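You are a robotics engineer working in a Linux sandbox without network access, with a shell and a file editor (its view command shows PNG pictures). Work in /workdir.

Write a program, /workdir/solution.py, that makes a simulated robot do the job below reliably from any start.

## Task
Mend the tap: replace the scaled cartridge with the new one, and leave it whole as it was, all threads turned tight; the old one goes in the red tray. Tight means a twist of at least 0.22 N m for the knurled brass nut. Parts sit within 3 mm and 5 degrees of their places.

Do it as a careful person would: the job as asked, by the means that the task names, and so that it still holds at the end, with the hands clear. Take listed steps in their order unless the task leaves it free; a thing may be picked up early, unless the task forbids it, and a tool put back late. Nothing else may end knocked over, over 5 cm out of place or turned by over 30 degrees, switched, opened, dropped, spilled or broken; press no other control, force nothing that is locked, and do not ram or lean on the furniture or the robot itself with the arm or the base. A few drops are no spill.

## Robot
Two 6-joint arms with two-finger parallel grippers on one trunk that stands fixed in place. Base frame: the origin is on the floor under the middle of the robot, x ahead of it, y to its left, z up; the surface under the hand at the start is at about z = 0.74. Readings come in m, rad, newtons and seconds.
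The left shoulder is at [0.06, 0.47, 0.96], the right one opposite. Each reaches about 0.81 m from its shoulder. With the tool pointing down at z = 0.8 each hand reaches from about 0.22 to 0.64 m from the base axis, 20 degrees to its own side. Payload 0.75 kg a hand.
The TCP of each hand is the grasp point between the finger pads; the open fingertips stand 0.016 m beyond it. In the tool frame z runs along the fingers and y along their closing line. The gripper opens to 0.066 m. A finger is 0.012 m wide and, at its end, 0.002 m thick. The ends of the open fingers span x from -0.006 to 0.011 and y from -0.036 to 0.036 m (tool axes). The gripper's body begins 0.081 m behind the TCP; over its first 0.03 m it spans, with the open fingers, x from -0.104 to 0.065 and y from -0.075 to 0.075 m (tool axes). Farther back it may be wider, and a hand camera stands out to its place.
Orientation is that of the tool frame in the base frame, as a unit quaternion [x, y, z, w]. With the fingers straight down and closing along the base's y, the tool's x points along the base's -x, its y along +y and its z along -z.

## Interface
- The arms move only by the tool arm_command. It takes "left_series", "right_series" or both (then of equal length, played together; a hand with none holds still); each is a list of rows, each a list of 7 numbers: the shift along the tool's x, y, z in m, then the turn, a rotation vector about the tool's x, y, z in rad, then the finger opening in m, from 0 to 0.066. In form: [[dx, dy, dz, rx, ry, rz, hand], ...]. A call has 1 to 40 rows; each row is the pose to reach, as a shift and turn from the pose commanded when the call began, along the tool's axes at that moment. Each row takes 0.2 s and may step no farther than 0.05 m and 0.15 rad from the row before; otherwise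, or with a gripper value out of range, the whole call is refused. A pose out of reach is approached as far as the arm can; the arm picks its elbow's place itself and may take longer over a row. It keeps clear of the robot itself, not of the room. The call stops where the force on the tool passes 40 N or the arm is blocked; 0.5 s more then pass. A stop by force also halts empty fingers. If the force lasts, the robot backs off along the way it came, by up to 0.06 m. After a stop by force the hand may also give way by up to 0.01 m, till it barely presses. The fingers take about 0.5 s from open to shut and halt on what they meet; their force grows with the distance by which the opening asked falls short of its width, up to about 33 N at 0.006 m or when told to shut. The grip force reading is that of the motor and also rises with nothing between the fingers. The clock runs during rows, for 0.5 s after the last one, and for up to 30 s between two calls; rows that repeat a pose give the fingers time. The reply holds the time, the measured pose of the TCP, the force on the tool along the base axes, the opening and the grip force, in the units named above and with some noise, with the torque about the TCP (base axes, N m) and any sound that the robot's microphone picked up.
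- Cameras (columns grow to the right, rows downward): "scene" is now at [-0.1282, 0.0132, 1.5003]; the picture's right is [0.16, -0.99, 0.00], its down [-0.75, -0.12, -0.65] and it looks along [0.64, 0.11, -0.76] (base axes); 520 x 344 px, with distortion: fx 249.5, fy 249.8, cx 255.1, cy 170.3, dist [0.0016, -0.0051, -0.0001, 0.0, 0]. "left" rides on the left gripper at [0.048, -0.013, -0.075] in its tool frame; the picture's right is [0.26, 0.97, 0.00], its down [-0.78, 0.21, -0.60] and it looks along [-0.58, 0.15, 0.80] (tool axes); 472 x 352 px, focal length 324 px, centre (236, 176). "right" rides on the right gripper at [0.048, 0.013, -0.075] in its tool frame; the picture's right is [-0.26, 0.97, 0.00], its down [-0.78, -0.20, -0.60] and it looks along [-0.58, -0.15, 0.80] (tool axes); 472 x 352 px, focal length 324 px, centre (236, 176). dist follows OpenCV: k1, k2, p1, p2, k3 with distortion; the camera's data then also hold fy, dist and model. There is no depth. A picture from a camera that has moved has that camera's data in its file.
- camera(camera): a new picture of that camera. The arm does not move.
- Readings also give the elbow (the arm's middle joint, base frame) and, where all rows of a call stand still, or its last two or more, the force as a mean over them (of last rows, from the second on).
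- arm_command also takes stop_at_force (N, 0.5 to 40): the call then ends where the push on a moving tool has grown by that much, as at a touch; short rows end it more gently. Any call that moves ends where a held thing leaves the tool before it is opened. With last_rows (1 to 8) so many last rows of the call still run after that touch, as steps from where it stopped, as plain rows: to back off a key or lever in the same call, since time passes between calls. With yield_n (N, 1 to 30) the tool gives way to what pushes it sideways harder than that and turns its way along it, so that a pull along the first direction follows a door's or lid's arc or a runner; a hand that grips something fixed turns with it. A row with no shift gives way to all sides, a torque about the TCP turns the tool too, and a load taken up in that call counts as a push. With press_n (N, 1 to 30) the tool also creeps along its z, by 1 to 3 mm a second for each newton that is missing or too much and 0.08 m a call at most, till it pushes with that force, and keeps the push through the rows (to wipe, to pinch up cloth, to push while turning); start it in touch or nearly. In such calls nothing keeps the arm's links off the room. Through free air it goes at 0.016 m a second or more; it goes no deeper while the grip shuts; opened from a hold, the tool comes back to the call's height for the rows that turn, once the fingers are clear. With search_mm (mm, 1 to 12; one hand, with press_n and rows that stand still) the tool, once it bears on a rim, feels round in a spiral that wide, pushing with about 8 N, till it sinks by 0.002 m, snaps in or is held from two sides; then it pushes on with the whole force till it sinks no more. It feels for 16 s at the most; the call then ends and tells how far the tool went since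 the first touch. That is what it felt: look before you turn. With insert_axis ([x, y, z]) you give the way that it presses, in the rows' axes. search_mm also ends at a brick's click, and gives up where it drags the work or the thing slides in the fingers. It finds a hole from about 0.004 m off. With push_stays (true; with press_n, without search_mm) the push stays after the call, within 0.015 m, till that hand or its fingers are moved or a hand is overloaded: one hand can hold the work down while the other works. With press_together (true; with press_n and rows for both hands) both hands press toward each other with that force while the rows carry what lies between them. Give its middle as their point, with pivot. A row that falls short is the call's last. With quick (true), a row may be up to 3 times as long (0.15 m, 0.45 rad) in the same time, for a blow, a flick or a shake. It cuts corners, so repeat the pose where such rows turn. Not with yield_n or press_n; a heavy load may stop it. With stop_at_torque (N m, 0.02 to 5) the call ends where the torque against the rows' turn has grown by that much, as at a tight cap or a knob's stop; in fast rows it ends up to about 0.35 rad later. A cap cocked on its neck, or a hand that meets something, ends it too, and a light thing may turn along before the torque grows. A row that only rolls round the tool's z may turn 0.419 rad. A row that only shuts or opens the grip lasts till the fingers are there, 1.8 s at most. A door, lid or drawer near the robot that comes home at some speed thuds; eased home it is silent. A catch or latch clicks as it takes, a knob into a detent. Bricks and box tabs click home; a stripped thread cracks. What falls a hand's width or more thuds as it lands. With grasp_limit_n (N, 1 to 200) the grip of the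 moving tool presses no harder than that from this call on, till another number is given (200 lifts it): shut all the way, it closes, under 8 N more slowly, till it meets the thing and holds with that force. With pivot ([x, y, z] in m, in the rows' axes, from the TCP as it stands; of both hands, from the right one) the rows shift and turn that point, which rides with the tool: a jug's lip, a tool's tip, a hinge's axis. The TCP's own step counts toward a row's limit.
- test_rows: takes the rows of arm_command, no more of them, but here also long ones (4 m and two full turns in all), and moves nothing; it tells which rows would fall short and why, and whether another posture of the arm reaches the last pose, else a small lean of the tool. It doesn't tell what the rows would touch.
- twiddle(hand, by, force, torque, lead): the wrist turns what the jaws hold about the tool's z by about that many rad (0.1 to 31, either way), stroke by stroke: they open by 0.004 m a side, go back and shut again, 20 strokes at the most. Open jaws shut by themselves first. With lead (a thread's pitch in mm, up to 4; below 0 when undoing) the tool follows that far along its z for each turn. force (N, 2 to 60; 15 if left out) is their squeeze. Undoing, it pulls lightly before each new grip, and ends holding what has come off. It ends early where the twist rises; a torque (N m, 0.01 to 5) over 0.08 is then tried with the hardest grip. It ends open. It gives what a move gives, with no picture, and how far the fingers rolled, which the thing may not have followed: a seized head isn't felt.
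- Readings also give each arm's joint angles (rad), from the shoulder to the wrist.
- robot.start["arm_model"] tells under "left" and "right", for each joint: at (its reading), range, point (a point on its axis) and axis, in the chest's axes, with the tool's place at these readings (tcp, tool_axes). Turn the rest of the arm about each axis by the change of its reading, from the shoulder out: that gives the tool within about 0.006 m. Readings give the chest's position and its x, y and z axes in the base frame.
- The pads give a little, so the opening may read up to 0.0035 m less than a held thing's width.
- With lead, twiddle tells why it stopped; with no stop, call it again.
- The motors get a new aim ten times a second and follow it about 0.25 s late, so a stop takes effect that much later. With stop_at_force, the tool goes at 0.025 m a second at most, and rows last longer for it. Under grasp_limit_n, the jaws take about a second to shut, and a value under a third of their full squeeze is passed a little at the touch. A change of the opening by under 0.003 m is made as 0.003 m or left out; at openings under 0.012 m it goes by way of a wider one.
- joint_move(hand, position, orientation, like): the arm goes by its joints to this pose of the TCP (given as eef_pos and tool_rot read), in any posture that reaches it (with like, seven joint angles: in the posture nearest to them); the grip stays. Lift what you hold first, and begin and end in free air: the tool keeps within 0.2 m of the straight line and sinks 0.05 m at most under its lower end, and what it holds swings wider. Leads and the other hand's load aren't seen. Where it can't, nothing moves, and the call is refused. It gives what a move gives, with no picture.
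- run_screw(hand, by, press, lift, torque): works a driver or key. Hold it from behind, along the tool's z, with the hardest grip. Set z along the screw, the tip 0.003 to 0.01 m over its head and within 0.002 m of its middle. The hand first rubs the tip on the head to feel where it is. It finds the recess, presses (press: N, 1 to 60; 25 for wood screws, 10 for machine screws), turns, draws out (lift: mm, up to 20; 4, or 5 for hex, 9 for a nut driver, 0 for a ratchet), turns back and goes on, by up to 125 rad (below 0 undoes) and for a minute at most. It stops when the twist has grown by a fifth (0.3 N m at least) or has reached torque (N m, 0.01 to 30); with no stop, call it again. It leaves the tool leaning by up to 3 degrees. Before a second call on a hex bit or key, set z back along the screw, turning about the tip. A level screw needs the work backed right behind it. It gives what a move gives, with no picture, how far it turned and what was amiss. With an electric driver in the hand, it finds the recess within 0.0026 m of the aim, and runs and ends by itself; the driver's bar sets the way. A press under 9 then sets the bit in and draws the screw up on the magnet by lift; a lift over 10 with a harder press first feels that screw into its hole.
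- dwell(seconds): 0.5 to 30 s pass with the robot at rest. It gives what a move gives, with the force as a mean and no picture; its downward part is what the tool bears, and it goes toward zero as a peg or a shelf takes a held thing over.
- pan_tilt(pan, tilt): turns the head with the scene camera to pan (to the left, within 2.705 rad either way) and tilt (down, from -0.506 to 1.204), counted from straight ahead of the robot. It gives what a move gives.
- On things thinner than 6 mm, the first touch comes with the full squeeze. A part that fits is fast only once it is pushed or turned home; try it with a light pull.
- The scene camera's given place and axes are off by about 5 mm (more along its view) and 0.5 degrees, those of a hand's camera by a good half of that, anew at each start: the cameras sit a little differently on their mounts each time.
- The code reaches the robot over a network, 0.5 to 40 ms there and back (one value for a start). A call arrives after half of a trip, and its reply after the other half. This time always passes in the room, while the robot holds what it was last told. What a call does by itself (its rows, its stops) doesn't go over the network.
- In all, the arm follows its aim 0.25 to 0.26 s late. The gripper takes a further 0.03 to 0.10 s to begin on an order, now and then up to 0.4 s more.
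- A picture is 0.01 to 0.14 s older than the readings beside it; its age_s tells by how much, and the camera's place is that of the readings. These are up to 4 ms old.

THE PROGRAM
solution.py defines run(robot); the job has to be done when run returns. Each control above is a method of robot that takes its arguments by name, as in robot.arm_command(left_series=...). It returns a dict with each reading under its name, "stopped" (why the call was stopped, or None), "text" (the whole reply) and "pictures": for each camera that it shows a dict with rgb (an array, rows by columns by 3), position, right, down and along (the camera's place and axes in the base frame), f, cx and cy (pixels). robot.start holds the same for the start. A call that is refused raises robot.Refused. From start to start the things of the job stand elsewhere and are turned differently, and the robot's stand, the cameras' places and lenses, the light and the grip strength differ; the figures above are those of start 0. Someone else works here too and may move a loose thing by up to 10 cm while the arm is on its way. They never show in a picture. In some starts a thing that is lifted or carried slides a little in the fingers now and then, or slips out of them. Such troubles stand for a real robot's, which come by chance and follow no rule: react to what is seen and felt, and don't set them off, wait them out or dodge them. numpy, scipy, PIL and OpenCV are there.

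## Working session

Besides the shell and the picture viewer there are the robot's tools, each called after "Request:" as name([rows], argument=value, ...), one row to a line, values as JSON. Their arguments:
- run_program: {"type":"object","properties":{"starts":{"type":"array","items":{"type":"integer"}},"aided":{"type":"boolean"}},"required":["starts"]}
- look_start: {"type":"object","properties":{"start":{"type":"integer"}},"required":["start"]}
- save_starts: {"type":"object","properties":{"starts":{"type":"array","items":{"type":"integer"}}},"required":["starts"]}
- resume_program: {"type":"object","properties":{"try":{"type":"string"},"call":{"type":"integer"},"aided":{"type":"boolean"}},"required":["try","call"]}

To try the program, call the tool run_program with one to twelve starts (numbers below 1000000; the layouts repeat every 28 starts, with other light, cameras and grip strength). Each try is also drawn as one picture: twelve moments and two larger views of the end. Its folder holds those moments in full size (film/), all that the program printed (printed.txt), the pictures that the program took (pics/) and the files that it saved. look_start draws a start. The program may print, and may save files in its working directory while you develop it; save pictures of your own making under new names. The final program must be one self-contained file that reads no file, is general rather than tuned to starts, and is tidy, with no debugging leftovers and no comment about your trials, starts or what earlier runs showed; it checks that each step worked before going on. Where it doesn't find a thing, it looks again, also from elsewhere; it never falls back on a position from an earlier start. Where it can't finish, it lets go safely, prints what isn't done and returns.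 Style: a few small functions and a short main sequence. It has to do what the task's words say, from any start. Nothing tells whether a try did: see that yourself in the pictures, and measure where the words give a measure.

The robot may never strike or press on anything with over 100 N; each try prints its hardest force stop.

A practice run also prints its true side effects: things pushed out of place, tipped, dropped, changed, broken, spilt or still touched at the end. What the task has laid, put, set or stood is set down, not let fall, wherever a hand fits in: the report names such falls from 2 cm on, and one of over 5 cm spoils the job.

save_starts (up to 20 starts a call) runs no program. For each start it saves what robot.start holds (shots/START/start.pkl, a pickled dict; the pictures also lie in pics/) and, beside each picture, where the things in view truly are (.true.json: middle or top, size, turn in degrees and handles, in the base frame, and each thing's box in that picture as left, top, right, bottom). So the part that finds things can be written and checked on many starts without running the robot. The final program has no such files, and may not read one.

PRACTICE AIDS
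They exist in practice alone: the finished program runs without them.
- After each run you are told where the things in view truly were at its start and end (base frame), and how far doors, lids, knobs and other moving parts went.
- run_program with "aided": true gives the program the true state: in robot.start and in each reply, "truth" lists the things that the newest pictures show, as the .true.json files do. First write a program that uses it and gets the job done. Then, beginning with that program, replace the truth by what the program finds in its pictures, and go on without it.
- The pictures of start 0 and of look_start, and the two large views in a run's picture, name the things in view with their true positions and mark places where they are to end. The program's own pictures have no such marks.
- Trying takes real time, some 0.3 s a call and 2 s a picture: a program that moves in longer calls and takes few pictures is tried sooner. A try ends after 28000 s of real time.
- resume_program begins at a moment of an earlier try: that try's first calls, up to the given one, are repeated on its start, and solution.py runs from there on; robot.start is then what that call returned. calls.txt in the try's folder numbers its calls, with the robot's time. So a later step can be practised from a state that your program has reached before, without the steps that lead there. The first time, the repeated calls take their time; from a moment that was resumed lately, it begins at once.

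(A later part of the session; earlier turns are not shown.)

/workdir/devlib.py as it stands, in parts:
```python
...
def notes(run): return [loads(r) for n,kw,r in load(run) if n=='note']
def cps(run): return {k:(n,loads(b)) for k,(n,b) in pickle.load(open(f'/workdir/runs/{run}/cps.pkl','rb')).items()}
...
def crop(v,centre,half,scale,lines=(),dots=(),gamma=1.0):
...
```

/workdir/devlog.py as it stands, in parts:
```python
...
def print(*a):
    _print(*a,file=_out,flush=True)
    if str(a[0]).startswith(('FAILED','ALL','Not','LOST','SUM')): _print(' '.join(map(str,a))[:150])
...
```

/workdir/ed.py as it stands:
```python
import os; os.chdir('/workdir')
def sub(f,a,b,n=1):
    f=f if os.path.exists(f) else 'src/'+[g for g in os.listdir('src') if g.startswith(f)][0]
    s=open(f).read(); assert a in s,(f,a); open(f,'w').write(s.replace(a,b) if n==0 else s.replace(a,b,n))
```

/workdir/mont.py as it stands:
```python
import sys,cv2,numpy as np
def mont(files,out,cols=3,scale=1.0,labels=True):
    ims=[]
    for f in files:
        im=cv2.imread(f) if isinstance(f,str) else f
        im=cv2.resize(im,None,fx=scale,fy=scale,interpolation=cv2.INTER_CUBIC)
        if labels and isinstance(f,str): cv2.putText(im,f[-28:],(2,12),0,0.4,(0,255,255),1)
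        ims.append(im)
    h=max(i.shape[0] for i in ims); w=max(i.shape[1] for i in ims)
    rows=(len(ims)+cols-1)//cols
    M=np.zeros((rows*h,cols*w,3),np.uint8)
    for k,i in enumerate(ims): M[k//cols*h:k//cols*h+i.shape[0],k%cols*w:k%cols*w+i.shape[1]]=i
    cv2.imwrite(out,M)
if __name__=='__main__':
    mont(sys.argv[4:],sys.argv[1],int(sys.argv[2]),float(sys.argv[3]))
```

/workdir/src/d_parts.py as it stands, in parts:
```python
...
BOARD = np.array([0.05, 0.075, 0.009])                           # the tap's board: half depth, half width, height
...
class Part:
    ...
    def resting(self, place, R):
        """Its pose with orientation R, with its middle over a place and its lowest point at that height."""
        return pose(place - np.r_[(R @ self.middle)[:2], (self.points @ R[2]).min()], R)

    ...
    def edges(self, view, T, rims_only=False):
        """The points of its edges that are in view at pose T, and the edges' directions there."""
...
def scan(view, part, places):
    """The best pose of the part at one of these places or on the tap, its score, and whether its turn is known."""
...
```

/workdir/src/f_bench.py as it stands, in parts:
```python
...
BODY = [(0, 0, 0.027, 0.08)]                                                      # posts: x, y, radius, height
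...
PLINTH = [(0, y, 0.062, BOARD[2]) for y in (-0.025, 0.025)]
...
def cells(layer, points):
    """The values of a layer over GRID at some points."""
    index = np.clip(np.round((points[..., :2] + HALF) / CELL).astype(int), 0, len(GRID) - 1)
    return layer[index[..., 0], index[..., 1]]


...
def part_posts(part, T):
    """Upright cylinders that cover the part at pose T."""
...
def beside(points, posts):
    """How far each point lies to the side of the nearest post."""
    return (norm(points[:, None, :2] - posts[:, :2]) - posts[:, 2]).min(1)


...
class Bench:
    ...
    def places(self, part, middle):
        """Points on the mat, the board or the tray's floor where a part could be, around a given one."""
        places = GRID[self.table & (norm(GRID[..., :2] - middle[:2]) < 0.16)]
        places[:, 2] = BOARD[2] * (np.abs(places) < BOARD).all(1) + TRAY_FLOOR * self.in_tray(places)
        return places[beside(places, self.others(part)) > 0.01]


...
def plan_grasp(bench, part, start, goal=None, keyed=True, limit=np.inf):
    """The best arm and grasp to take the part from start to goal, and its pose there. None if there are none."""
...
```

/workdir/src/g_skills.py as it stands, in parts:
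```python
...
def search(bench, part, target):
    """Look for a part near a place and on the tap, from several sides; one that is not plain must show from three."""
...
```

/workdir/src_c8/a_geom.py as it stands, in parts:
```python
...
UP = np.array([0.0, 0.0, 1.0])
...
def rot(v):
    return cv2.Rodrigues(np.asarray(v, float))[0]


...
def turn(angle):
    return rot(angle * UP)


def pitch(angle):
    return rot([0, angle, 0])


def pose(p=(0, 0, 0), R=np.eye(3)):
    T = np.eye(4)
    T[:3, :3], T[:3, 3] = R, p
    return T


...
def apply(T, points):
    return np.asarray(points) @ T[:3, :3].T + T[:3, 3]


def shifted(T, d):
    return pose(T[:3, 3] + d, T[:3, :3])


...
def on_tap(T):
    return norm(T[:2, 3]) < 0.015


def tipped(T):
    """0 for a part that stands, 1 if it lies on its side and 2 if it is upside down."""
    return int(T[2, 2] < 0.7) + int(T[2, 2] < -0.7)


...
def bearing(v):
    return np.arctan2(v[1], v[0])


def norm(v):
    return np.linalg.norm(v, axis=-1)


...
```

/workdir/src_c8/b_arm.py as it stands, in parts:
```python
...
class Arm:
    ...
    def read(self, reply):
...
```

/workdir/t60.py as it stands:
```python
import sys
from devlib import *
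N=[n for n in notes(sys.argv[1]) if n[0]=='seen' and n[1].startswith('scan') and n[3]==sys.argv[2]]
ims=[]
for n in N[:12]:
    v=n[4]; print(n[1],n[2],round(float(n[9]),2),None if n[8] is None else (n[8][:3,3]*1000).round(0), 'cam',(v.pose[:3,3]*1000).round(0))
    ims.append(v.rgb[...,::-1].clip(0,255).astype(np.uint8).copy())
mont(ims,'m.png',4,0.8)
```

Request:
run_program(starts=[3043,3028,3033,3038,3050,3051,3052,3053], aided=true)

```text
start 3043: the program ran to its end; ended at 762 s after 543 calls; force stops 3, the hardest at 40 N; side effects: none; picture: runs/047_start3043/film.png
truly, at the start (base frame, m): new cartridge middle [0.367, 0.091, 0.774], turned 117.0 degrees; chrome shroud middle [0.462, 0.03, 0.831], turned -90.0 degrees; tap lever middle [0.428, 0.03, 0.866], turned -90.0 degrees; red tray top [0.446, 0.237, 0.744], turned -121.0 degrees; red tray middle [0.446, 0.237, 0.752], turned -121.0 degrees; leaflet middle [0.645, -0.004, 0.873], turned -92.0 degrees; valve head middle [0.467, 0.47, 0.767], turned -90.0 degrees; valve head middle [0.387, 0.51, 0.767], turned -90.0 degrees; thermometer middle [0.557, 0.48, 0.76], turned -90.0 degrees; valve head middle [0.467, 0.55, 0.767], turned -90.0 degrees; air vent middle [0.557, 0.55, 0.783], turned -90.0 degrees; drilled block middle [0.557, 0.515, 0.751], turned -90.0 degrees
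truly, at the end (base frame, m): chrome shroud middle [0.462, 0.03, 0.831], turned -90.0 degrees; tap lever middle [0.428, 0.029, 0.866], turned -88.0 degrees; scaled cartridge middle [0.441, 0.234, 0.778], turned -122.0 degrees; red tray top [0.446, 0.237, 0.744], turned -121.0 degrees; valve head middle [0.387, 0.51, 0.767], turned -90.0 degrees; valve head middle [0.467, 0.47, 0.767], turned -90.0 degrees; valve head middle [0.467, 0.55, 0.767], turned -90.0 degrees; red tray middle [0.446, 0.237, 0.752], turned -121.0 degrees; air vent middle [0.557, 0.55, 0.783], turned -90.0 degrees; thermometer middle [0.557, 0.48, 0.76], turned -90.0 degrees; drilled block middle [0.557, 0.515, 0.751], turned -90.0 degrees
truly, parts that move: element tester range dial turns from 0 (shut) to 150 (open) degrees: 0 at the start, 0 to 0 on the way, 0 at the end
ALL DONE
SUM 10 steps 0 wiggles

start 3028: the program ran to its end; ended at 841 s after 552 calls; force stops 2, the hardest at 40 N; side effects: none; picture: runs/047_start3028/film.png
truly, at the start (base frame, m): new cartridge middle [0.367, -0.047, 0.774], turned 16.0 degrees; chrome shroud middle [0.512, 0.08, 0.831], turned -90.0 degrees; tap lever middle [0.478, 0.08, 0.866], turned -90.0 degrees; red tray top [0.463, 0.261, 0.744], turned -66.0 degrees; red tray middle [0.463, 0.261, 0.752], turned -66.0 degrees; valve head middle [0.517, 0.52, 0.767], turned -90.0 degrees; valve head middle [0.437, 0.56, 0.767], turned -90.0 degrees; leaflet middle [0.727, 0.194, 0.873], turned -93.0 degrees; thermometer middle [0.607, 0.53, 0.76], turned -90.0 degrees; valve head middle [0.517, 0.6, 0.767], turned -90.0 degrees
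truly, at the end (base frame, m): chrome shroud middle [0.512, 0.08, 0.831], turned -89.0 degrees; tap lever middle [0.478, 0.08, 0.866], turned -91.0 degrees; scaled cartridge middle [0.453, 0.256, 0.778], turned -118.0 degrees; red tray top [0.463, 0.261, 0.744], turned -66.0 degrees; valve head middle [0.437, 0.56, 0.767], turned -90.0 degrees; valve head middle [0.517, 0.52, 0.767], turned -90.0 degrees; red tray middle [0.463, 0.261, 0.752], turned -66.0 degrees; valve head middle [0.517, 0.6, 0.767], turned -90.0 degrees
LOST t357.5 p[-148.2 -118.5  113.3] tilt[ 2.3 -8.2] yaw-74.0 F[ 3.2 -6.   4.6] M[0.21 0.23 0.  ] w27.0 ff0.0
LOST t454.8 p[-128.2  -60.3   87.6] tilt[-10.6  -3.1] yaw-163.0 F[ 2.8 -4.2  0.7] M[ 0.27  0.15 -0.05] w0.0 ff24.9 stopped in row 2 (left hand): the h
ALL DONE
SUM 13 steps 0 wiggles

start 3033: the program ran to its end; ended at 943 s after 644 calls; force stops 0; side effects: none; picture: runs/047_start3033/film.png
truly, at the start (base frame, m): new cartridge middle [0.411, -0.146, 0.774], turned 159.0 degrees; chrome shroud middle [0.462, 0.03, 0.831], turned -90.0 degrees; tap lever middle [0.428, 0.03, 0.866], turned -90.0 degrees; red tray top [0.349, 0.233, 0.744], turned -95.0 degrees; red tray middle [0.349, 0.233, 0.752], turned -95.0 degrees; leaflet middle [0.681, 0.11, 0.873], turned -98.0 degrees; valve head middle [0.467, 0.47, 0.767], turned -90.0 degrees
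truly, at the end (base frame, m): chrome shroud middle [0.462, 0.03, 0.831], turned -91.0 degrees; tap lever middle [0.428, 0.03, 0.866], turned -89.0 degrees; scaled cartridge middle [0.336, 0.228, 0.778], turned -131.0 degrees; red tray top [0.349, 0.233, 0.744], turned -95.0 degrees; valve head middle [0.387, 0.51, 0.767], turned -90.0 degrees; valve head middle [0.467, 0.47, 0.767], turned -90.0 degrees; valve head middle [0.467, 0.55, 0.767], turned -90.0 degrees; red tray middle [0.349, 0.233, 0.752], turned -95.0 degrees; air vent middle [0.557, 0.55, 0.783], turned -90.0 degrees; thermometer middle [0.557, 0.48, 0.76], turned -90.0 degrees; drilled block middle [0.557, 0.515, 0.751], turned -90.0 degrees
ALL DONE
SUM 13 steps 0 wiggles

start 3038: the program ran to its end; ended at 618 s after 377 calls; force stops 1, the hardest at 40 N; side effects: none; picture: runs/047_start3038/film.png
truly, at the start (base frame, m): new cartridge middle [0.44, -0.247, 0.774], turned 22.0 degrees; chrome shroud middle [0.462, -0.07, 0.831], turned -90.0 degrees; tap lever middle [0.428, -0.07, 0.866], turned -90.0 degrees; red tray top [0.466, 0.123, 0.744], turned -96.0 degrees; red tray middle [0.466, 0.123, 0.752], turned -96.0 degrees; leaflet middle [0.664, -0.129, 0.873], turned -88.0 degrees; valve head middle [0.467, 0.37, 0.767], turned -90.0 degrees; valve head middle [0.387, 0.41, 0.767], turned -90.0 degrees; thermometer middle [0.557, 0.38, 0.76], turned -90.0 degrees; valve head middle [0.467, 0.45, 0.767], turned -90.0 degrees
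truly, at the end (base frame, m): new cartridge middle [0.315, -0.277, 0.757], turned -54.0 degrees; knurled brass nut middle [0.342, 0.004, 0.756], turned 74.0 degrees; chrome shroud middle [0.367, -0.297, 0.761], turned -17.0 degrees; tap lever middle [0.338, -0.172, 0.752], turned -123.0 degrees; scaled cartridge middle [0.46, 0.121, 0.778], turned -42.0 degrees; red tray top [0.466, 0.123, 0.744], turned -96.0 degrees; valve head middle [0.387, 0.41, 0.767], turned -90.0 degrees; valve head middle [0.467, 0.45, 0.767], turned -90.0 degrees; valve head middle [0.467, 0.37, 0.767], turned -90.0 degrees; air vent middle [0.557, 0.45, 0.783], turned -90.0 degrees; thermometer middle [0.557, 0.38, 0.76], turned -90.0 degrees; drilled block middle [0.557, 0.415, 0.751], turned -90.0 degrees
LOST t91.9 p[  1.5   3.4 116. ] tilt[0.6 0.6] yaw-0.0 F[13.5 13.9  1.1] M[-0.08  0.18 -0.04] w65.5 ff0.0
LOST t517.2 p[ -22.4 -175.9  115.4] tilt[0.5 0.1] yaw107.0 F[3.5 1.1 4.4] M[-0.16  0.18  0.01] w27.0 ff0.1
LOST t547.5 p[-101.7 -170.8  136.5] tilt[ 0.2 -0. ] yaw104.3 F[ 1.5 -0.3  1.1] M[-0.06  0.21 -0.02] w0.0 ff25.6 stopped in row 8 (right hand): the hel
FAILED the new cartridge is out of reach
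SUM 9 steps 0 wiggles

start 3050: the program ran to its end; ended at 658 s after 451 calls; force stops 0; side effects: none; picture: runs/047_start3050/film.png
truly, at the start (base frame, m): new cartridge middle [0.319, -0.028, 0.774], turned -144.0 degrees; chrome shroud middle [0.462, 0.08, 0.831], turned -90.0 degrees; tap lever middle [0.428, 0.08, 0.866], turned -90.0 degrees; red tray top [0.409, 0.279, 0.744], turned -62.0 degrees; leaflet middle [0.688, 0.037, 0.873], turned -83.0 degrees; red tray middle [0.409, 0.279, 0.752], turned -62.0 degrees
truly, at the end (base frame, m): chrome shroud middle [0.462, 0.08, 0.831], turned -90.0 degrees; tap lever middle [0.428, 0.08, 0.866], turned -90.0 degrees; scaled cartridge middle [0.404, 0.276, 0.778], turned -119.0 degrees; red tray top [0.409, 0.279, 0.744], turned -62.0 degrees; valve head middle [0.387, 0.56, 0.767], turned -90.0 degrees; valve head middle [0.467, 0.52, 0.767], turned -90.0 degrees; red tray middle [0.409, 0.279, 0.752], turned -62.0 degrees; valve head middle [0.467, 0.6, 0.767], turned -90.0 degrees; thermometer middle [0.557, 0.53, 0.76], turned -90.0 degrees; air vent middle [0.557, 0.6, 0.783], turned -90.0 degrees
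truly, parts that move: element tester range dial turns from 0 (shut) to 150 (open) degrees: 0 at the start, 0 to 0 on the way, 0 at the end
ALL DONE
SUM 10 steps 0 wiggles

start 3051: the program ran to its end; ended at 347 s after 134 calls; force stops 0; side effects: none; picture: runs/047_start3051/film.png
truly, at the start (base frame, m): new cartridge middle [0.499, -0.275, 0.774], turned -143.0 degrees; chrome shroud middle [0.412, -0.07, 0.831], turned -90.0 degrees; tap lever middle [0.378, -0.07, 0.866], turned -90.0 degrees; red tray top [0.359, 0.107, 0.744], turned -53.0 degrees; red tray middle [0.359, 0.107, 0.752], turned -53.0 degrees; leaflet middle [0.649, -0.065, 0.873], turned -91.0 degrees; valve head middle [0.417, 0.37, 0.767], turned -90.0 degrees; valve head middle [0.337, 0.41, 0.767], turned -90.0 degrees; thermometer middle [0.507, 0.38, 0.76], turned -90.0 degrees
truly, at the end (base frame, m): new cartridge middle [0.499, -0.275, 0.774], turned -143.0 degrees; chrome shroud middle [0.412, -0.07, 0.831], turned -90.0 degrees; tap lever middle [0.261, -0.166, 0.759], turned 150.0 degrees; scaled cartridge middle [0.411, -0.07, 0.834], turned -90.0 degrees; red tray top [0.359, 0.107, 0.744], turned -53.0 degrees; valve head middle [0.337, 0.41, 0.767], turned -90.0 degrees; valve head middle [0.417, 0.45, 0.767], turned -90.0 degrees; valve head middle [0.417, 0.37, 0.767], turned -90.0 degrees; air vent middle [0.507, 0.45, 0.783], turned -90.0 degrees; thermometer middle [0.507, 0.38, 0.76], turned -90.0 degrees; drilled block middle [0.507, 0.415, 0.751], turned -90.0 degrees
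truly, parts that move: element tester range dial turns from 0 (shut) to 150 (open) degrees: 0 at the start, 0 to 0 on the way, 0 at the end
LOST t61.9 p[-14.8 -41.8 194.9] tilt[0.3 0.2] yaw2.7 F[-0.3  0.3  0.6] M[ 0.02  0.05 -0.01] w0.0 ff25.8 heard: thud stopped in row 6 (right hand): the
FAILED the lever is not to be found
SUM 2 steps 0 wiggles

start 3052: the program ran to its end; ended at 705 s after 466 calls; force stops 0; side effects: none; picture: runs/047_start3052/film.png
truly, at the start (base frame, m): new cartridge middle [0.29, -0.004, 0.774], turned 75.0 degrees; chrome shroud middle [0.412, 0.03, 0.831], turned -90.0 degrees; tap lever middle [0.378, 0.03, 0.866], turned -90.0 degrees; red tray top [0.349, 0.229, 0.744], turned -123.0 degrees; red tray middle [0.349, 0.229, 0.752], turned -123.0 degrees; leaflet middle [0.634, 0.014, 0.873], turned -97.0 degrees; valve head middle [0.417, 0.47, 0.767], turned -90.0 degrees; valve head middle [0.337, 0.51, 0.767], turned -90.0 degrees; thermometer middle [0.507, 0.48, 0.76], turned -90.0 degrees; valve head middle [0.417, 0.55, 0.767], turned -90.0 degrees
truly, at the end (base frame, m): chrome shroud middle [0.412, 0.03, 0.831], turned -90.0 degrees; tap lever middle [0.378, 0.031, 0.866], turned -92.0 degrees; scaled cartridge middle [0.346, 0.229, 0.778], turned -130.0 degrees; red tray top [0.349, 0.229, 0.744], turned -123.0 degrees; valve head middle [0.337, 0.51, 0.767], turned -90.0 degrees; valve head middle [0.417, 0.47, 0.767], turned -90.0 degrees; valve head middle [0.417, 0.55, 0.767], turned -90.0 degrees; air vent middle [0.507, 0.55, 0.783], turned -90.0 degrees; thermometer middle [0.507, 0.48, 0.76], turned -90.0 degrees; red tray middle [0.349, 0.229, 0.752], turned -123.0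 degrees; drilled block middle [0.507, 0.515, 0.751], turned -90.0 degrees
truly, parts that move: element tester range dial turns from 0 (shut) to 150 (open) degrees: 0 at the start, 0 to 0 on the way, 0 at the end
ALL DONE
SUM 10 steps 1 wiggles

start 3053: the program ran to its end; ended at 734 s after 515 calls; force stops 0; side effects: none; picture: runs/047_start3053/film.png
truly, at the start (base frame, m): new cartridge middle [0.313, -0.123, 0.774], turned -94.0 degrees; chrome shroud middle [0.412, -0.02, 0.831], turned -90.0 degrees; tap lever middle [0.378, -0.02, 0.866], turned -90.0 degrees; red tray top [0.324, 0.133, 0.744], turned -67.0 degrees; red tray middle [0.324, 0.133, 0.752], turned -67.0 degrees; leaflet middle [0.653, -0.033, 0.873], turned -96.0 degrees; valve head middle [0.417, 0.42, 0.767], turned -90.0 degrees; valve head middle [0.337, 0.46, 0.767], turned -90.0 degrees; thermometer middle [0.507, 0.43, 0.76], turned -90.0 degrees
truly, at the end (base frame, m): chrome shroud middle [0.412, -0.02, 0.831], turned -94.0 degrees; tap lever middle [0.378, -0.019, 0.866], turned -91.0 degrees; scaled cartridge middle [0.317, 0.132, 0.778], turned -23.0 degrees; red tray top [0.324, 0.133, 0.744], turned -67.0 degrees; valve head middle [0.337, 0.46, 0.767], turned -90.0 degrees; valve head middle [0.417, 0.42, 0.767], turned -90.0 degrees; valve head middle [0.417, 0.5, 0.767], turned -90.0 degrees; air vent middle [0.507, 0.5, 0.783], turned -90.0 degrees; thermometer middle [0.507, 0.43, 0.76], turned -90.0 degrees; drilled block middle [0.507, 0.465, 0.751], turned -90.0 degrees; red tray middle [0.324, 0.133, 0.752], turned -67.0 degrees
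ALL DONE
SUM 11 steps 0 wiggles
```

```bash
cd /workdir && export OMP_NUM_THREADS=1 && python3 t60.py 047_start3051 lever; grep -v slide runs/047_start3051/log.txt | cut -c1-170 | head -14; awk '/STEP put_on new/{f=1} f' runs/047_start3038/log.txt | grep -v "slide" | cut -c1-175
```

```text
scan 0 right 0.42 [82. 70.  7.] cam [-148. -124.  252.]
scan 0 right 0.55 [ 10.  -5. 136.] cam [ 120. -129.  253.]
scan 0 right 0.32 [ 21. -65.   6.] cam [-36. 116. 252.]
scan 0 right 0.58 [-21.   2. 112.] cam [ -12. -201.  252.]
scan 0 right 0.49 [100. -16.  -1.] cam [-159.   26.  250.]
scan 1 left 0.35 [  0.  -1. 124.] cam [-144.  217.  251.]
scan 0 left 0.49 [ 10.  -3. 132.] cam [-53. -10. 253.]
scan 0 left 0.2 [-0. 64.  9.] cam [124. 210. 247.]
scan 0 left 0.28 [ 9. 51. 16.] cam [-159.   65.  251.]
scan 0 left 0.32 [-77.   8.  -2.] cam [ -8. 289. 248.]
scan 0 right 0.25 [-127. -116.   -2.] cam [-167. -251.  251.]
scan 0 right 0.2 [ -91. -137.   11.] cam [  88. -334.  252.]
calib right 8 167.125 0.19913697531739055 [ 0.11  0.07 -0.34  0.6   1.93  1.25] [-0.0001 -0.0016 -0.002 ] [ 0.4053 -0.0672  0.7437]
CP s0 25
STEP take_off lever
   SEEN see lever 0.67 p[ -0.6   0.  113.8] yaw0.4 tilt[ 0.2 -0.1] moved[-0.6  0.   0.8] TRUTHERR[-0.6  0.   0.3] 0 truetilt 0 call 28
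   SEEN see lever 0.70 p[ -0.4   0.2 113.5] yaw0.5 tilt[ 0.2 -0.1] moved[ 0.3  0.1 -0.3] TRUTHERR[-0.4  0.2 -0. ] 0 truetilt 0 call 33
shut t53.0 p[ -0.7   0.1 134.5] tilt[-0.1  0.2] yaw0.4 F[ 0.6  1.  -0.4] M[ 0.02  0.01 -0.02] w46.8 ff32.9
LOST t61.9 p[-14.8 -41.8 194.9] tilt[0.3 0.2] yaw2.7 F[-0.3  0.3  0.6] M[ 0.02  0.05 -0.01] w0.0 ff25.8 heard: thud stopped in row 6 (right hand): the held thing left the
CP lost44 44
STEP take_off lever
   SEEN scan 0 lever 0.42 p[82.4 69.7  6.6] yaw-89.8 tilt[ 0. -0.] moved[  96.8  111.4 -167.2] TRUTHERR[250.4 195.2   0.1] 30 truetilt 90 call 53
   SEEN scan 0 lever 0.55 p[  9.6  -5.4 136.2] yaw93.6 tilt[-35.5  -0.1] moved[ 24.   36.2 -37.6] TRUTHERR[177.6 120.  129.7] -146 truetilt 90 call 55
   SEEN scan 0 lever 0.32 p[ 20.6 -65.1   6.3] yaw-115.9 tilt[ 0. -0.] moved[  35.   -23.4 -167.5] TRUTHERR[188.6  60.4  -0.2] 4 truetilt 90 call 58
   SEEN scan 0 lever 0.58 p[-20.9   2.  112.2] yaw99.3 tilt[29.4 24.2] moved[ -6.5  43.6 -61.6] TRUTHERR[147.1 127.4 105.7] -141 truetilt 90 call 60
   SEEN scan 0 lever 0.49 p[100.4 -16.3  -0.9] yaw-136.9 tilt[-0. -0.] moved[ 114.8   25.3 -174.8] TRUTHERR[268.4 109.1  -7.4] -17 truetilt 90 call 62
STEP put_on new cartridge
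   SEEN scan True new cartridge 0.80 p[ -23.5 -175.    -1.1] yaw107.2 tilt[-0.  -0.1] moved[13.  -2.4 -1.1] TRUTHERR[-1.   0.6 -1.1] -5 truetilt 0 call 331
   SEEN see new cartridge 0.02 p[ -16.2 -170.3   -5.6] yaw108.3 tilt[-0.1 -0.7] moved[ 7.3  4.7 -4.5] TRUTHERR[51.2  2.2 -5.6] 1 truetilt 0 call 334
LOST t517.2 p[ -22.4 -175.9  115.4] tilt[0.5 0.1] yaw107.0 F[3.5 1.1 4.4] M[-0.16  0.18  0.01] w27.0 ff0.1
CP lost334 334
STEP put_on new cartridge
   SEEN scan True new cartridge 0.80 p[-103.  -170.4    0.2] yaw103.1 tilt[-0.2 -0.1] moved[13.4 -3.7  0.2] TRUTHERR[-1.6  0.2  0.2] -3 truetilt 0 call 341
   SEEN see new cartridge 0.84 p[-101.7 -170.9    0.3] yaw104.0 tilt[-0.1  0. ] moved[ 1.4 -0.6  0.1] TRUTHERR[-0.2 -0.4  0.3] -2 truetilt 0 call 344
   SEEN see new cartridge 0.78 p[-101.6 -170.6   -0.4] yaw105.0 tilt[-0.2 -0. ] moved[ 0.1  0.3 -0.7] TRUTHERR[-0.2 -0.  -0.4] -1 truetilt 0 call 349
shut t543.1 p[-102.1 -170.3   67.2] tilt[0.2 0.1] yaw104.3 F[-1.3 -1.   0.7] M[-0.1   0.21 -0.04] w7.8 ff32.8
LOST t547.5 p[-101.7 -170.8  136.5] tilt[ 0.2 -0. ] yaw104.3 F[ 1.5 -0.3  1.1] M[-0.06  0.21 -0.02] w0.0 ff25.6 stopped in row 8 (right hand): the held thing left the tool; th
CP lost354 354
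STEP put_on new cartridge
   SEEN scan 1 new cartridge 0.68 p[-124.3 -186.2   20.1] yaw-54.1 tilt[-46.4 -33.6] moved[24.2  8.3 20.1] TRUTHERR[21.5 19.9 37.1] -90 truetilt 90 call 363
   SEEN scan 1 new cartridge 0.31 p[-106.2 -222.3   28.7] yaw-120.6 tilt[-49.3  29.2] moved[ 42.3 -27.8  28.7] TRUTHERR[ 39.6 -16.1  45.7] -157 truetilt 90 call 365
   SEEN scan 1 new cartridge 0.78 p[-120.9 -183.5   18.3] yaw-54.6 tilt[-46.8 -33.1] moved[27.5 11.  18.3] TRUTHERR[24.9 22.7 35.3] -91 truetilt 90 call 368
   SEEN scan True new cartridge 0.59 p[-122. -189.   21.] yaw125.6 tilt[-46.6 -33.3] moved[26.4  5.5 21. ] TRUTHERR[23.8 17.1 38. ] 90 truetilt 90 call 370
   SEEN scan 1 new cartridge 0.62 p[-124.9 -182.9   21.2] yaw126.7 tilt[-45.9 -34.3] moved[23.5 11.6 21.2] TRUTHERR[20.8 23.2 38.2] 91 truetilt 90 call 372
agreed 0.7313650663869481 [[-0.5142 -0.2623 -0.8166 -0.1209]
 [ 0.7276  0.3707 -0.5773 -0.1834]
 [ 0.4541 -0.8909  0.0002  0.0184]
 [ 0.      0.      0.      1.    ]]
FAILED the new cartridge is out of reach
SUM 9 steps 0 wiggles
```

View /workdir/m.png

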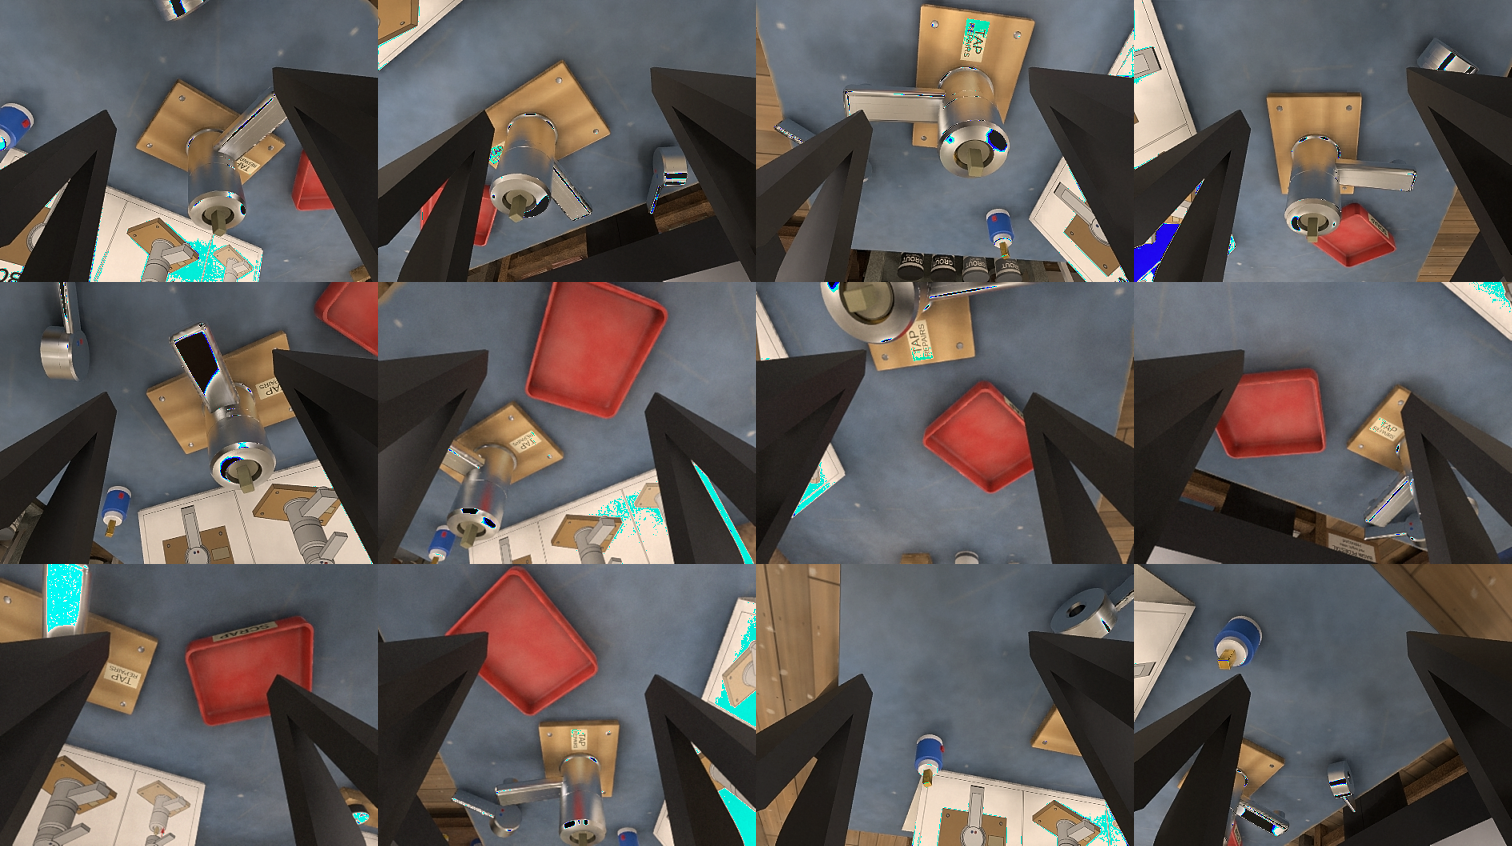

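View /workdir/runs/047_start3038/film.png

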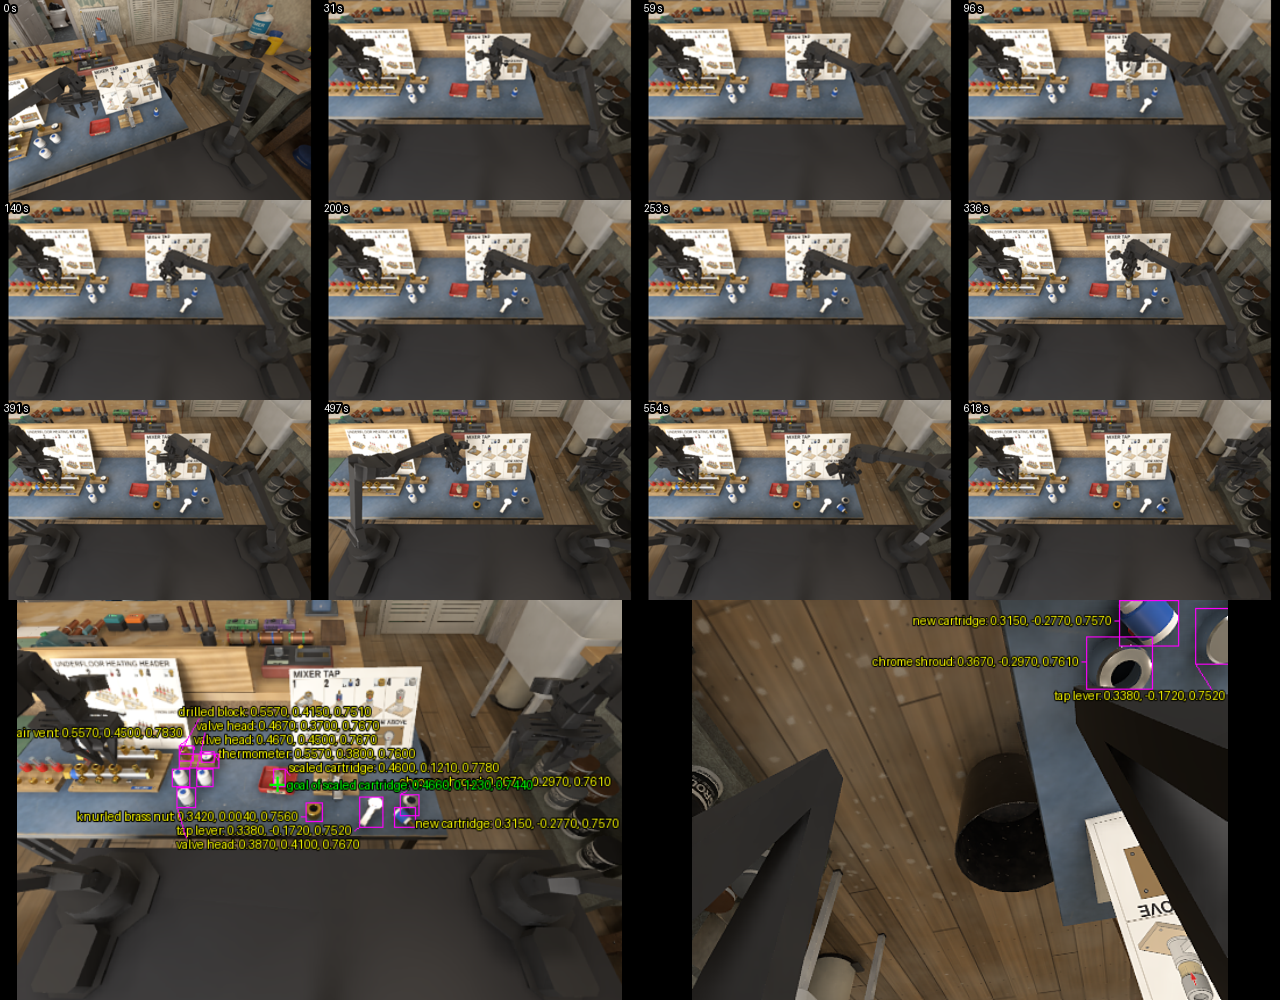

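```bash
cd /workdir && cat > t65.py <<'E'
import glob,re
n=0
for f in sorted(glob.glob('runs/0[34]*_start*/log.txt')):
    L=open(f).read().splitlines(); step=''; n+=1
    for i,l in enumerate(L):
        if l.startswith('STEP'): step=l[5:]
        if l.startswith('LOST') and re.search(r' w0\.\d',l):
            nxt=next((x for x in L[i+1:] if 'truetilt' in x),'')
            t=re.search(r'truetilt (\d+)',nxt)
            print(f[5:18],step.ljust(24),re.search(r'p\[[^\]]*\]',l).group(0).ljust(26),'tilt',t and t.group(1),'done' if any('ALL DONE' in x for x in L) else [x for x in L if 'FAILED' in x])
print(n)
E
python3 t65.py; cat src/a_geom.py
```

```text
034_start1002 discard old cartridge    p[-144.9  -37.1  159.3]    tilt 90 ['FAILED the old cartridge is out of reach']
036_start1017 discard old cartridge    p[-23.7  35.6 196.8]       tilt 43 done
036_start1017 put_on lever             p[ 13.9 158.   92.6]       tilt 0 done
037_start2012 put_on nut               p[-120.    69.2   74.6]    tilt 0 done
037_start2012 put_on lever             p[ -43.8 -188.3   88.9]    tilt 0 done
037_start2026 take_off shroud          p[  0.3   0.9 197.9]       tilt 35 done
041_start3004 put_on lever             p[ 98.4 262.1  40.7]       tilt 0 done
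042_start3013 put_on lever             p[ -60.4 -144.3   71.3]    tilt 0 done
042_start3015 unscrew nut              p[ 24.   27.5 100.5]       tilt 0 done
042_start3015 unscrew nut              p[-21.  -25.9 105.6]       tilt 0 done
042_start3023 discard old cartridge    p[  47.4 -132.2  155.5]    tilt 0 done
042_start3023 discard old cartridge    p[  49.7 -131.4  162.1]    tilt 0 done
042_start3023 put_on nut               p[-119.3  -84.    74. ]    tilt 0 done
043_start3015 take_off nut             p[  5.1   0.2 155.6]       tilt 0 ['FAILED it went wrong each time']
043_start3015 take_off nut             p[  5.4   1.9 142.9]       tilt 0 ['FAILED it went wrong each time']
043_start3015 take_off nut             p[  3.2   6.6 154. ]       tilt 0 ['FAILED it went wrong each time']
043_start3015 take_off nut             p[  5.6   2.5 143.5]       tilt 0 ['FAILED it went wrong each time']
043_start3015 take_off nut             p[  8.4   0.9 161.3]       tilt 0 ['FAILED it went wrong each time']
043_start3015 take_off nut             p[  7.1   1.1 159.1]       tilt 0 ['FAILED it went wrong each time']
043_start3015 take_off nut             p[  9.3   0.5 159. ]       tilt 0 ['FAILED it went wrong each time']
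043_start3015 take_off nut             p[  7.1  -0.3 161.6]       tilt None ['FAILED it went wrong each time']
043_start3025 take_off nut             p[ 10.6   8.8 156.7]       tilt None ['FAILED it went wrong each time']
045_start3039 put_on new cartridge     p[ -93.  -165.3  163.2]    tilt 90 done
046_start3043 snap_on lever            p[-23.2 361.2  75.2]       tilt 0 done
046_start3054 put_on nut               p[-84.1 -82.7 159.6]       tilt 0 done
046_start3054 snap_on shroud           p[-145.    50.    70.8]    tilt 0 done
047_start3028 put_on new cartridge     p[-128.2  -60.3   87.6]    tilt 0 done
047_start3038 put_on new cartridge     p[-101.7 -170.8  136.5]    tilt 90 ['FAILED the new cartridge is out of reach']
047_start3051 take_off lever           p[-14.8 -41.8 194.9]       tilt 90 ['FAILED the lever is not to be found']
107
"""Mend the tap: take off lever, shroud and nut, change the cartridge, and put it all together again.

The hand cameras are first matched to the tap, so that the arms can work in its frame. Every part is
looked at before it is gripped, while it is held and after it is let go; a part that is not where it
should be is searched for, and its step is done again.
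"""
import contextlib
import copy
import functools

import cv2
import numpy as np
from scipy.ndimage import distance_transform_edt, map_coordinates
from scipy.optimize import least_squares
from scipy.spatial.transform import Rotation

# ---------------------------------------------------------------- geometry

DOWN = np.diag([-1.0, 1.0, -1.0])
UP = np.array([0.0, 0.0, 1.0])


class Failed(Exception):
    """A step did not work and cannot be put right."""


class Lost(Exception):
    """A part is not where it was thought to be, on the table or in the fingers."""


def rot(v):
    return cv2.Rodrigues(np.asarray(v, float))[0]


def rotvec(R):
    return Rotation.from_matrix(R).as_rotvec()


def turn(angle):
    return rot(angle * UP)


def pitch(angle):
    return rot([0, angle, 0])


def pose(p=(0, 0, 0), R=np.eye(3)):
    T = np.eye(4)
    T[:3, :3], T[:3, 3] = R, p
    return T


def inv(T):
    return pose(-T[:3, :3].T @ T[:3, 3], T[:3, :3].T)


def apply(T, points):
    return np.asarray(points) @ T[:3, :3].T + T[:3, 3]


def shifted(T, d):
    return pose(T[:3, 3] + d, T[:3, :3])


def backed(T, distance):
    """A hand pose drawn back along its fingers."""
    return shifted(T, -distance * T[:3, 2])


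def raised(T, z):
    return shifted(T, max(0, z - T[2, 3]) * UP)


def on_tap(T):
    return norm(T[:2, 3]) < 0.015


def tipped(T):
    """0 for a part that stands, 1 if it lies on its side and 2 if it is upside down."""
    return int(T[2, 2] < 0.7) + int(T[2, 2] < -0.7)


def upright(T):
    return pose(T[:3, 3], turn(bearing(T[:3, 0])))


def gap(A, B):
    """The shift and the turn that lead from pose A to pose B."""
    return np.r_[B[:3, 3] - A[:3, 3], rotvec(B[:3, :3] @ A[:3, :3].T)]


def alike(A, B):
    return norm(A[:3, 3] - B[:3, 3]) < 0.02 and norm(gap(A, B)[3:]) < 0.3


def moved(T, step):
    return pose(T[:3, 3] + step[:3], rot(step[3:]) @ T[:3, :3])


def wrap(angle):
    return (angle + np.pi) % (2 * np.pi) - np.pi


def bearing(v):
    return np.arctan2(v[1], v[0])


def norm(v):
    return np.linalg.norm(v, axis=-1)


def hand_rot(yaw, lean=0.0):
    """Fingers down, closing line level; the camera looks towards yaw and the tips lean that way."""
    return turn(yaw) @ pitch(-lean) @ DOWN


def hand_yaw(T):
    return bearing(T[:3, 1]) - np.pi / 2
```

```bash
cd /workdir && export OMP_NUM_THREADS=1 && cat > t66.py <<'E'
import os,collections
from devlib import *
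rng=np.random.default_rng(0); cnt=collections.Counter(); cases=[]
for d in sorted(glob.glob('runs/04[56]_start*')):
    run=os.path.basename(d); C=cps(run)
    for cp,ip in (('s3',3),('s4',4),('s5',2),('s7',1)):
        if cp not in C: continue
        b=C[cp][1]; part=b.parts[ip]; b.misses=[]
        a=b.tray if ip==3 and b.tray is not None else part.pose[:3,3].copy()
        for _ in range(12):
            p=a*rng.random()*[1,1,0]+np.r_[rng.normal(0,0.05,2),0]
            R=turn(rng.random()*6.28)@pitch(np.pi/2); T=part.resting(p,R); part.pose=T
            pts=apply(T,part.points)
            solid=np.vstack([PLINTH[:0]+BODY]+[part_posts(q,q.pose) for q in b.parts if q is not part]+[b.leaflet])
            if not cells(b.table,p) or beside(pts,solid).min()<-0.003: continue
            onboard=(np.abs(pts[:,:2])<BOARD[:2]).all(1)
            if onboard.any():
                if not onboard.all(): continue
                T=part.pose=shifted(T,BOARD[2]*UP)
            if b.tray is not None and 0.03<norm(p[:2]-b.tray[:2])<0.085: continue
            if plan_grasp(b,part,T): cnt['ok']+=1; continue
            keep=b.parts; b.parts=[q for q in keep if q is part or on_tap(q.pose)]
            why='neighbour' if plan_grasp(b,part,T) else None
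            b.parts=keep
            if not why:
                old=b.posts; b.posts=lambda but: np.array([[9,9,0.01,0.01]])
                why='reach' if not plan_grasp(b,part,T) else 'tap' if norm(p)<0.13 else 'other'
                del b.posts
            cnt[why]+=1; cases.append((run,cp,ip,T))
            if why!='neighbour': print(run,part.name,why,(p*1000).round(),round(np.degrees(bearing(T[:3,2]))))
print(cnt); pickle.dump(cases,open('cases.pkl','wb'))
E
time python3 t66.py | tail -40
```

```text
045_start3033 old cartridge other [-114.   97.    0.] -159
045_start3033 old cartridge tap [-110.   14.    0.] 54
045_start3034 old cartridge other [-92. 224.   0.] -29
045_start3034 old cartridge other [-79. 240.   0.] -51
045_start3035 old cartridge tap [-13.  49.   0.] -11
045_start3035 nut other [-69. 118.   0.] -49
045_start3036 old cartridge other [-26. 211.   0.] -50
045_start3037 new cartridge reach [-183. -121.    0.] -86
045_start3037 new cartridge reach [-190. -159.    0.] -71
045_start3037 nut tap [ 76. -65.   0.] 101
045_start3038 old cartridge tap [ 60. 101.   0.] -170
045_start3038 nut tap [-120.   23.    0.] -105
045_start3038 nut tap [-90.  43.   0.] -165
045_start3038 shroud tap [-104.    6.    0.] -92
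045_start3039 nut other [263. 212.   0.] -153
046_start3036 old cartridge other [-179.  127.    0.] 128
046_start3041 old cartridge other [-71. 161.   0.] 172
046_start3041 nut tap [-84. -34.   0.] 170
046_start3041 nut tap [-80. -19.   0.] 123
046_start3042 old cartridge other [ 36. 165.   0.] 124
046_start3042 nut tap [-20. 114.   0.] -139
046_start3043 new cartridge tap [-92. -23.   0.] 140
046_start3044 old cartridge tap [99. 42.  0.] -1
046_start3044 nut tap [-116.   23.    0.] 34
046_start3044 shroud tap [-89.  31.   0.] 47
046_start3045 old cartridge other [-18. 202.   0.] 70
046_start3045 old cartridge other [  9. 139.   0.] 45
046_start3046 new cartridge other [ 99. -93.   0.] 107
046_start3046 shroud tap [-116.  -24.    0.] 130
046_start3048 old cartridge other [-73. 143.   0.] 12
046_start3048 new cartridge tap [-76.  19.   0.] 80
046_start3048 new cartridge reach [-161.  -84.    0.] 82
046_start3048 nut tap [-83.  32.   0.] -158
046_start3049 old cartridge tap [90. 12.  0.] -44
046_start3049 old cartridge tap [ 5. 48.  0.] 4
046_start3049 nut other [-33. 292.   0.] -127
046_start3054 old cartridge other [-117.  121.    0.] -68
046_start3054 nut tap [-91.  13.   0.] -128
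046_start3054 shroud tap [-108.   36.    0.] -168
Counter({'ok': 372, 'tap': 24, 'other': 20, 'neighbour': 8, 'reach': 3})
real	0m7.349s
user	0m7.083s
sys	0m0.136s
```

```bash
cd /workdir && export OMP_NUM_THREADS=1 && rm -rf src_c8 && cp -r src src_c8 && cat > p17.py <<'E'
from ed import sub
sub('a_',"import functools\n","import functools\nimport itertools\n")
# the lever's fallen poses
sub('d_',"""        self.travel = travel / 1000
""","""        self.travel, self.rolls = travel / 1000, name != 'lever'
""")
sub('d_',"count = self.round if rims_only or tipped(T) else None","count = self.round if (self.rolls if tipped(T) else rims_only) else None")
sub('d_','''    """The pose turned about its axis so that the part's spots match, and whether they do."""
''','''    """The pose turned about its axis so that the part's spots match, and whether they do."""
    if tipped(T) and not part.rolls:
        return T, True
''')
sub('d_',"""    ways += [turn(a) @ pitch(np.pi / 2) for a in np.arange(36) * np.pi / 18 if part.name != 'lever']
""","""    fallen = [pitch(np.pi / 2)] if part.rolls else [pitch(np.pi), *[pitch(np.pi / 2) @ turn(a) for a in (-1.73, 1.73)]]
    ways += [turn(a) @ R for a in np.arange(36) * np.pi / 18 for R in fallen]
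""")
sub('g_',"T @ pose(2 * part.middle, pitch(np.pi))]","T @ pose(2 * part.middle, rot([np.pi, 0, 0]))]")
E
python3 p17.py; cat > t67.py <<'E'
import sys,time
from devlib import *
run=sys.argv[1]; b=cps(run)[sys.argv[2]][1]; part=b.parts[0]
N=[n for n in notes(run) if n[0]=='seen' and n[1].startswith('scan') and n[3]=='lever']
part.pose=N[0][7]; ims=[]
tr=N[0][10]; print(tr if not hasattr(tr,'shape') else tr[:3,3])
target=np.array(eval(sys.argv[3]))
for n in N[:int(sys.argv[4])]:
    v=n[4]; t=time.time(); T,score,sure=scan(v,part,b.places(part,target))
    if T is None: print('none'); continue
    print(round(score,2),sure,tipped(T),(apply(T,part.middle)*1000).round(),T[:3,2].round(2),-T[:3,0].round(2),round(time.time()-t,1))
    ims.append(crop(v,apply(T,[-0.02,0,0.01]),80,2,[apply(T,part.edges(v,T)[0])]))
mont(ims,'m.png',5,1)
E
python3 t67.py 047_start3051 lost44 "[-0.1,-0.1,0]" 15
```

```text
(array([[-0.5   ,  0.866 ,  0.    , -0.168 ],
       [-0.866 , -0.5   ,  0.    , -0.1254],
       [ 0.    ,  0.    ,  1.    ,  0.0065],
       [ 0.    ,  0.    ,  0.    ,  1.    ]]), 90)Traceback (most recent call last):
  File "/workdir/t67.py", line 9, in <module>
    v=n[4]; t=time.time(); T,score,sure=scan(v,part,b.places(part,target))
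                                        ~~~~^^^^^^^^^^^^^^^^^^^^^^^^^^^^^^
  File "/workdir/src/d_parts.py", line 206, in scan
    for R, feet in ways_to_rest(part, places):
                   ~~~~~~~~~~~~^^^^^^^^^^^^^^
  File "/workdir/src/d_parts.py", line 193, in ways_to_rest
    fallen = [pitch(np.pi / 2)] if part.rolls else [pitch(np.pi), *[pitch(np.pi / 2) @ turn(a) for a in (-1.73, 1.73)]]
                                   ^^^^^^^^^^
AttributeError: 'Part' object has no attribute 'rolls'
```

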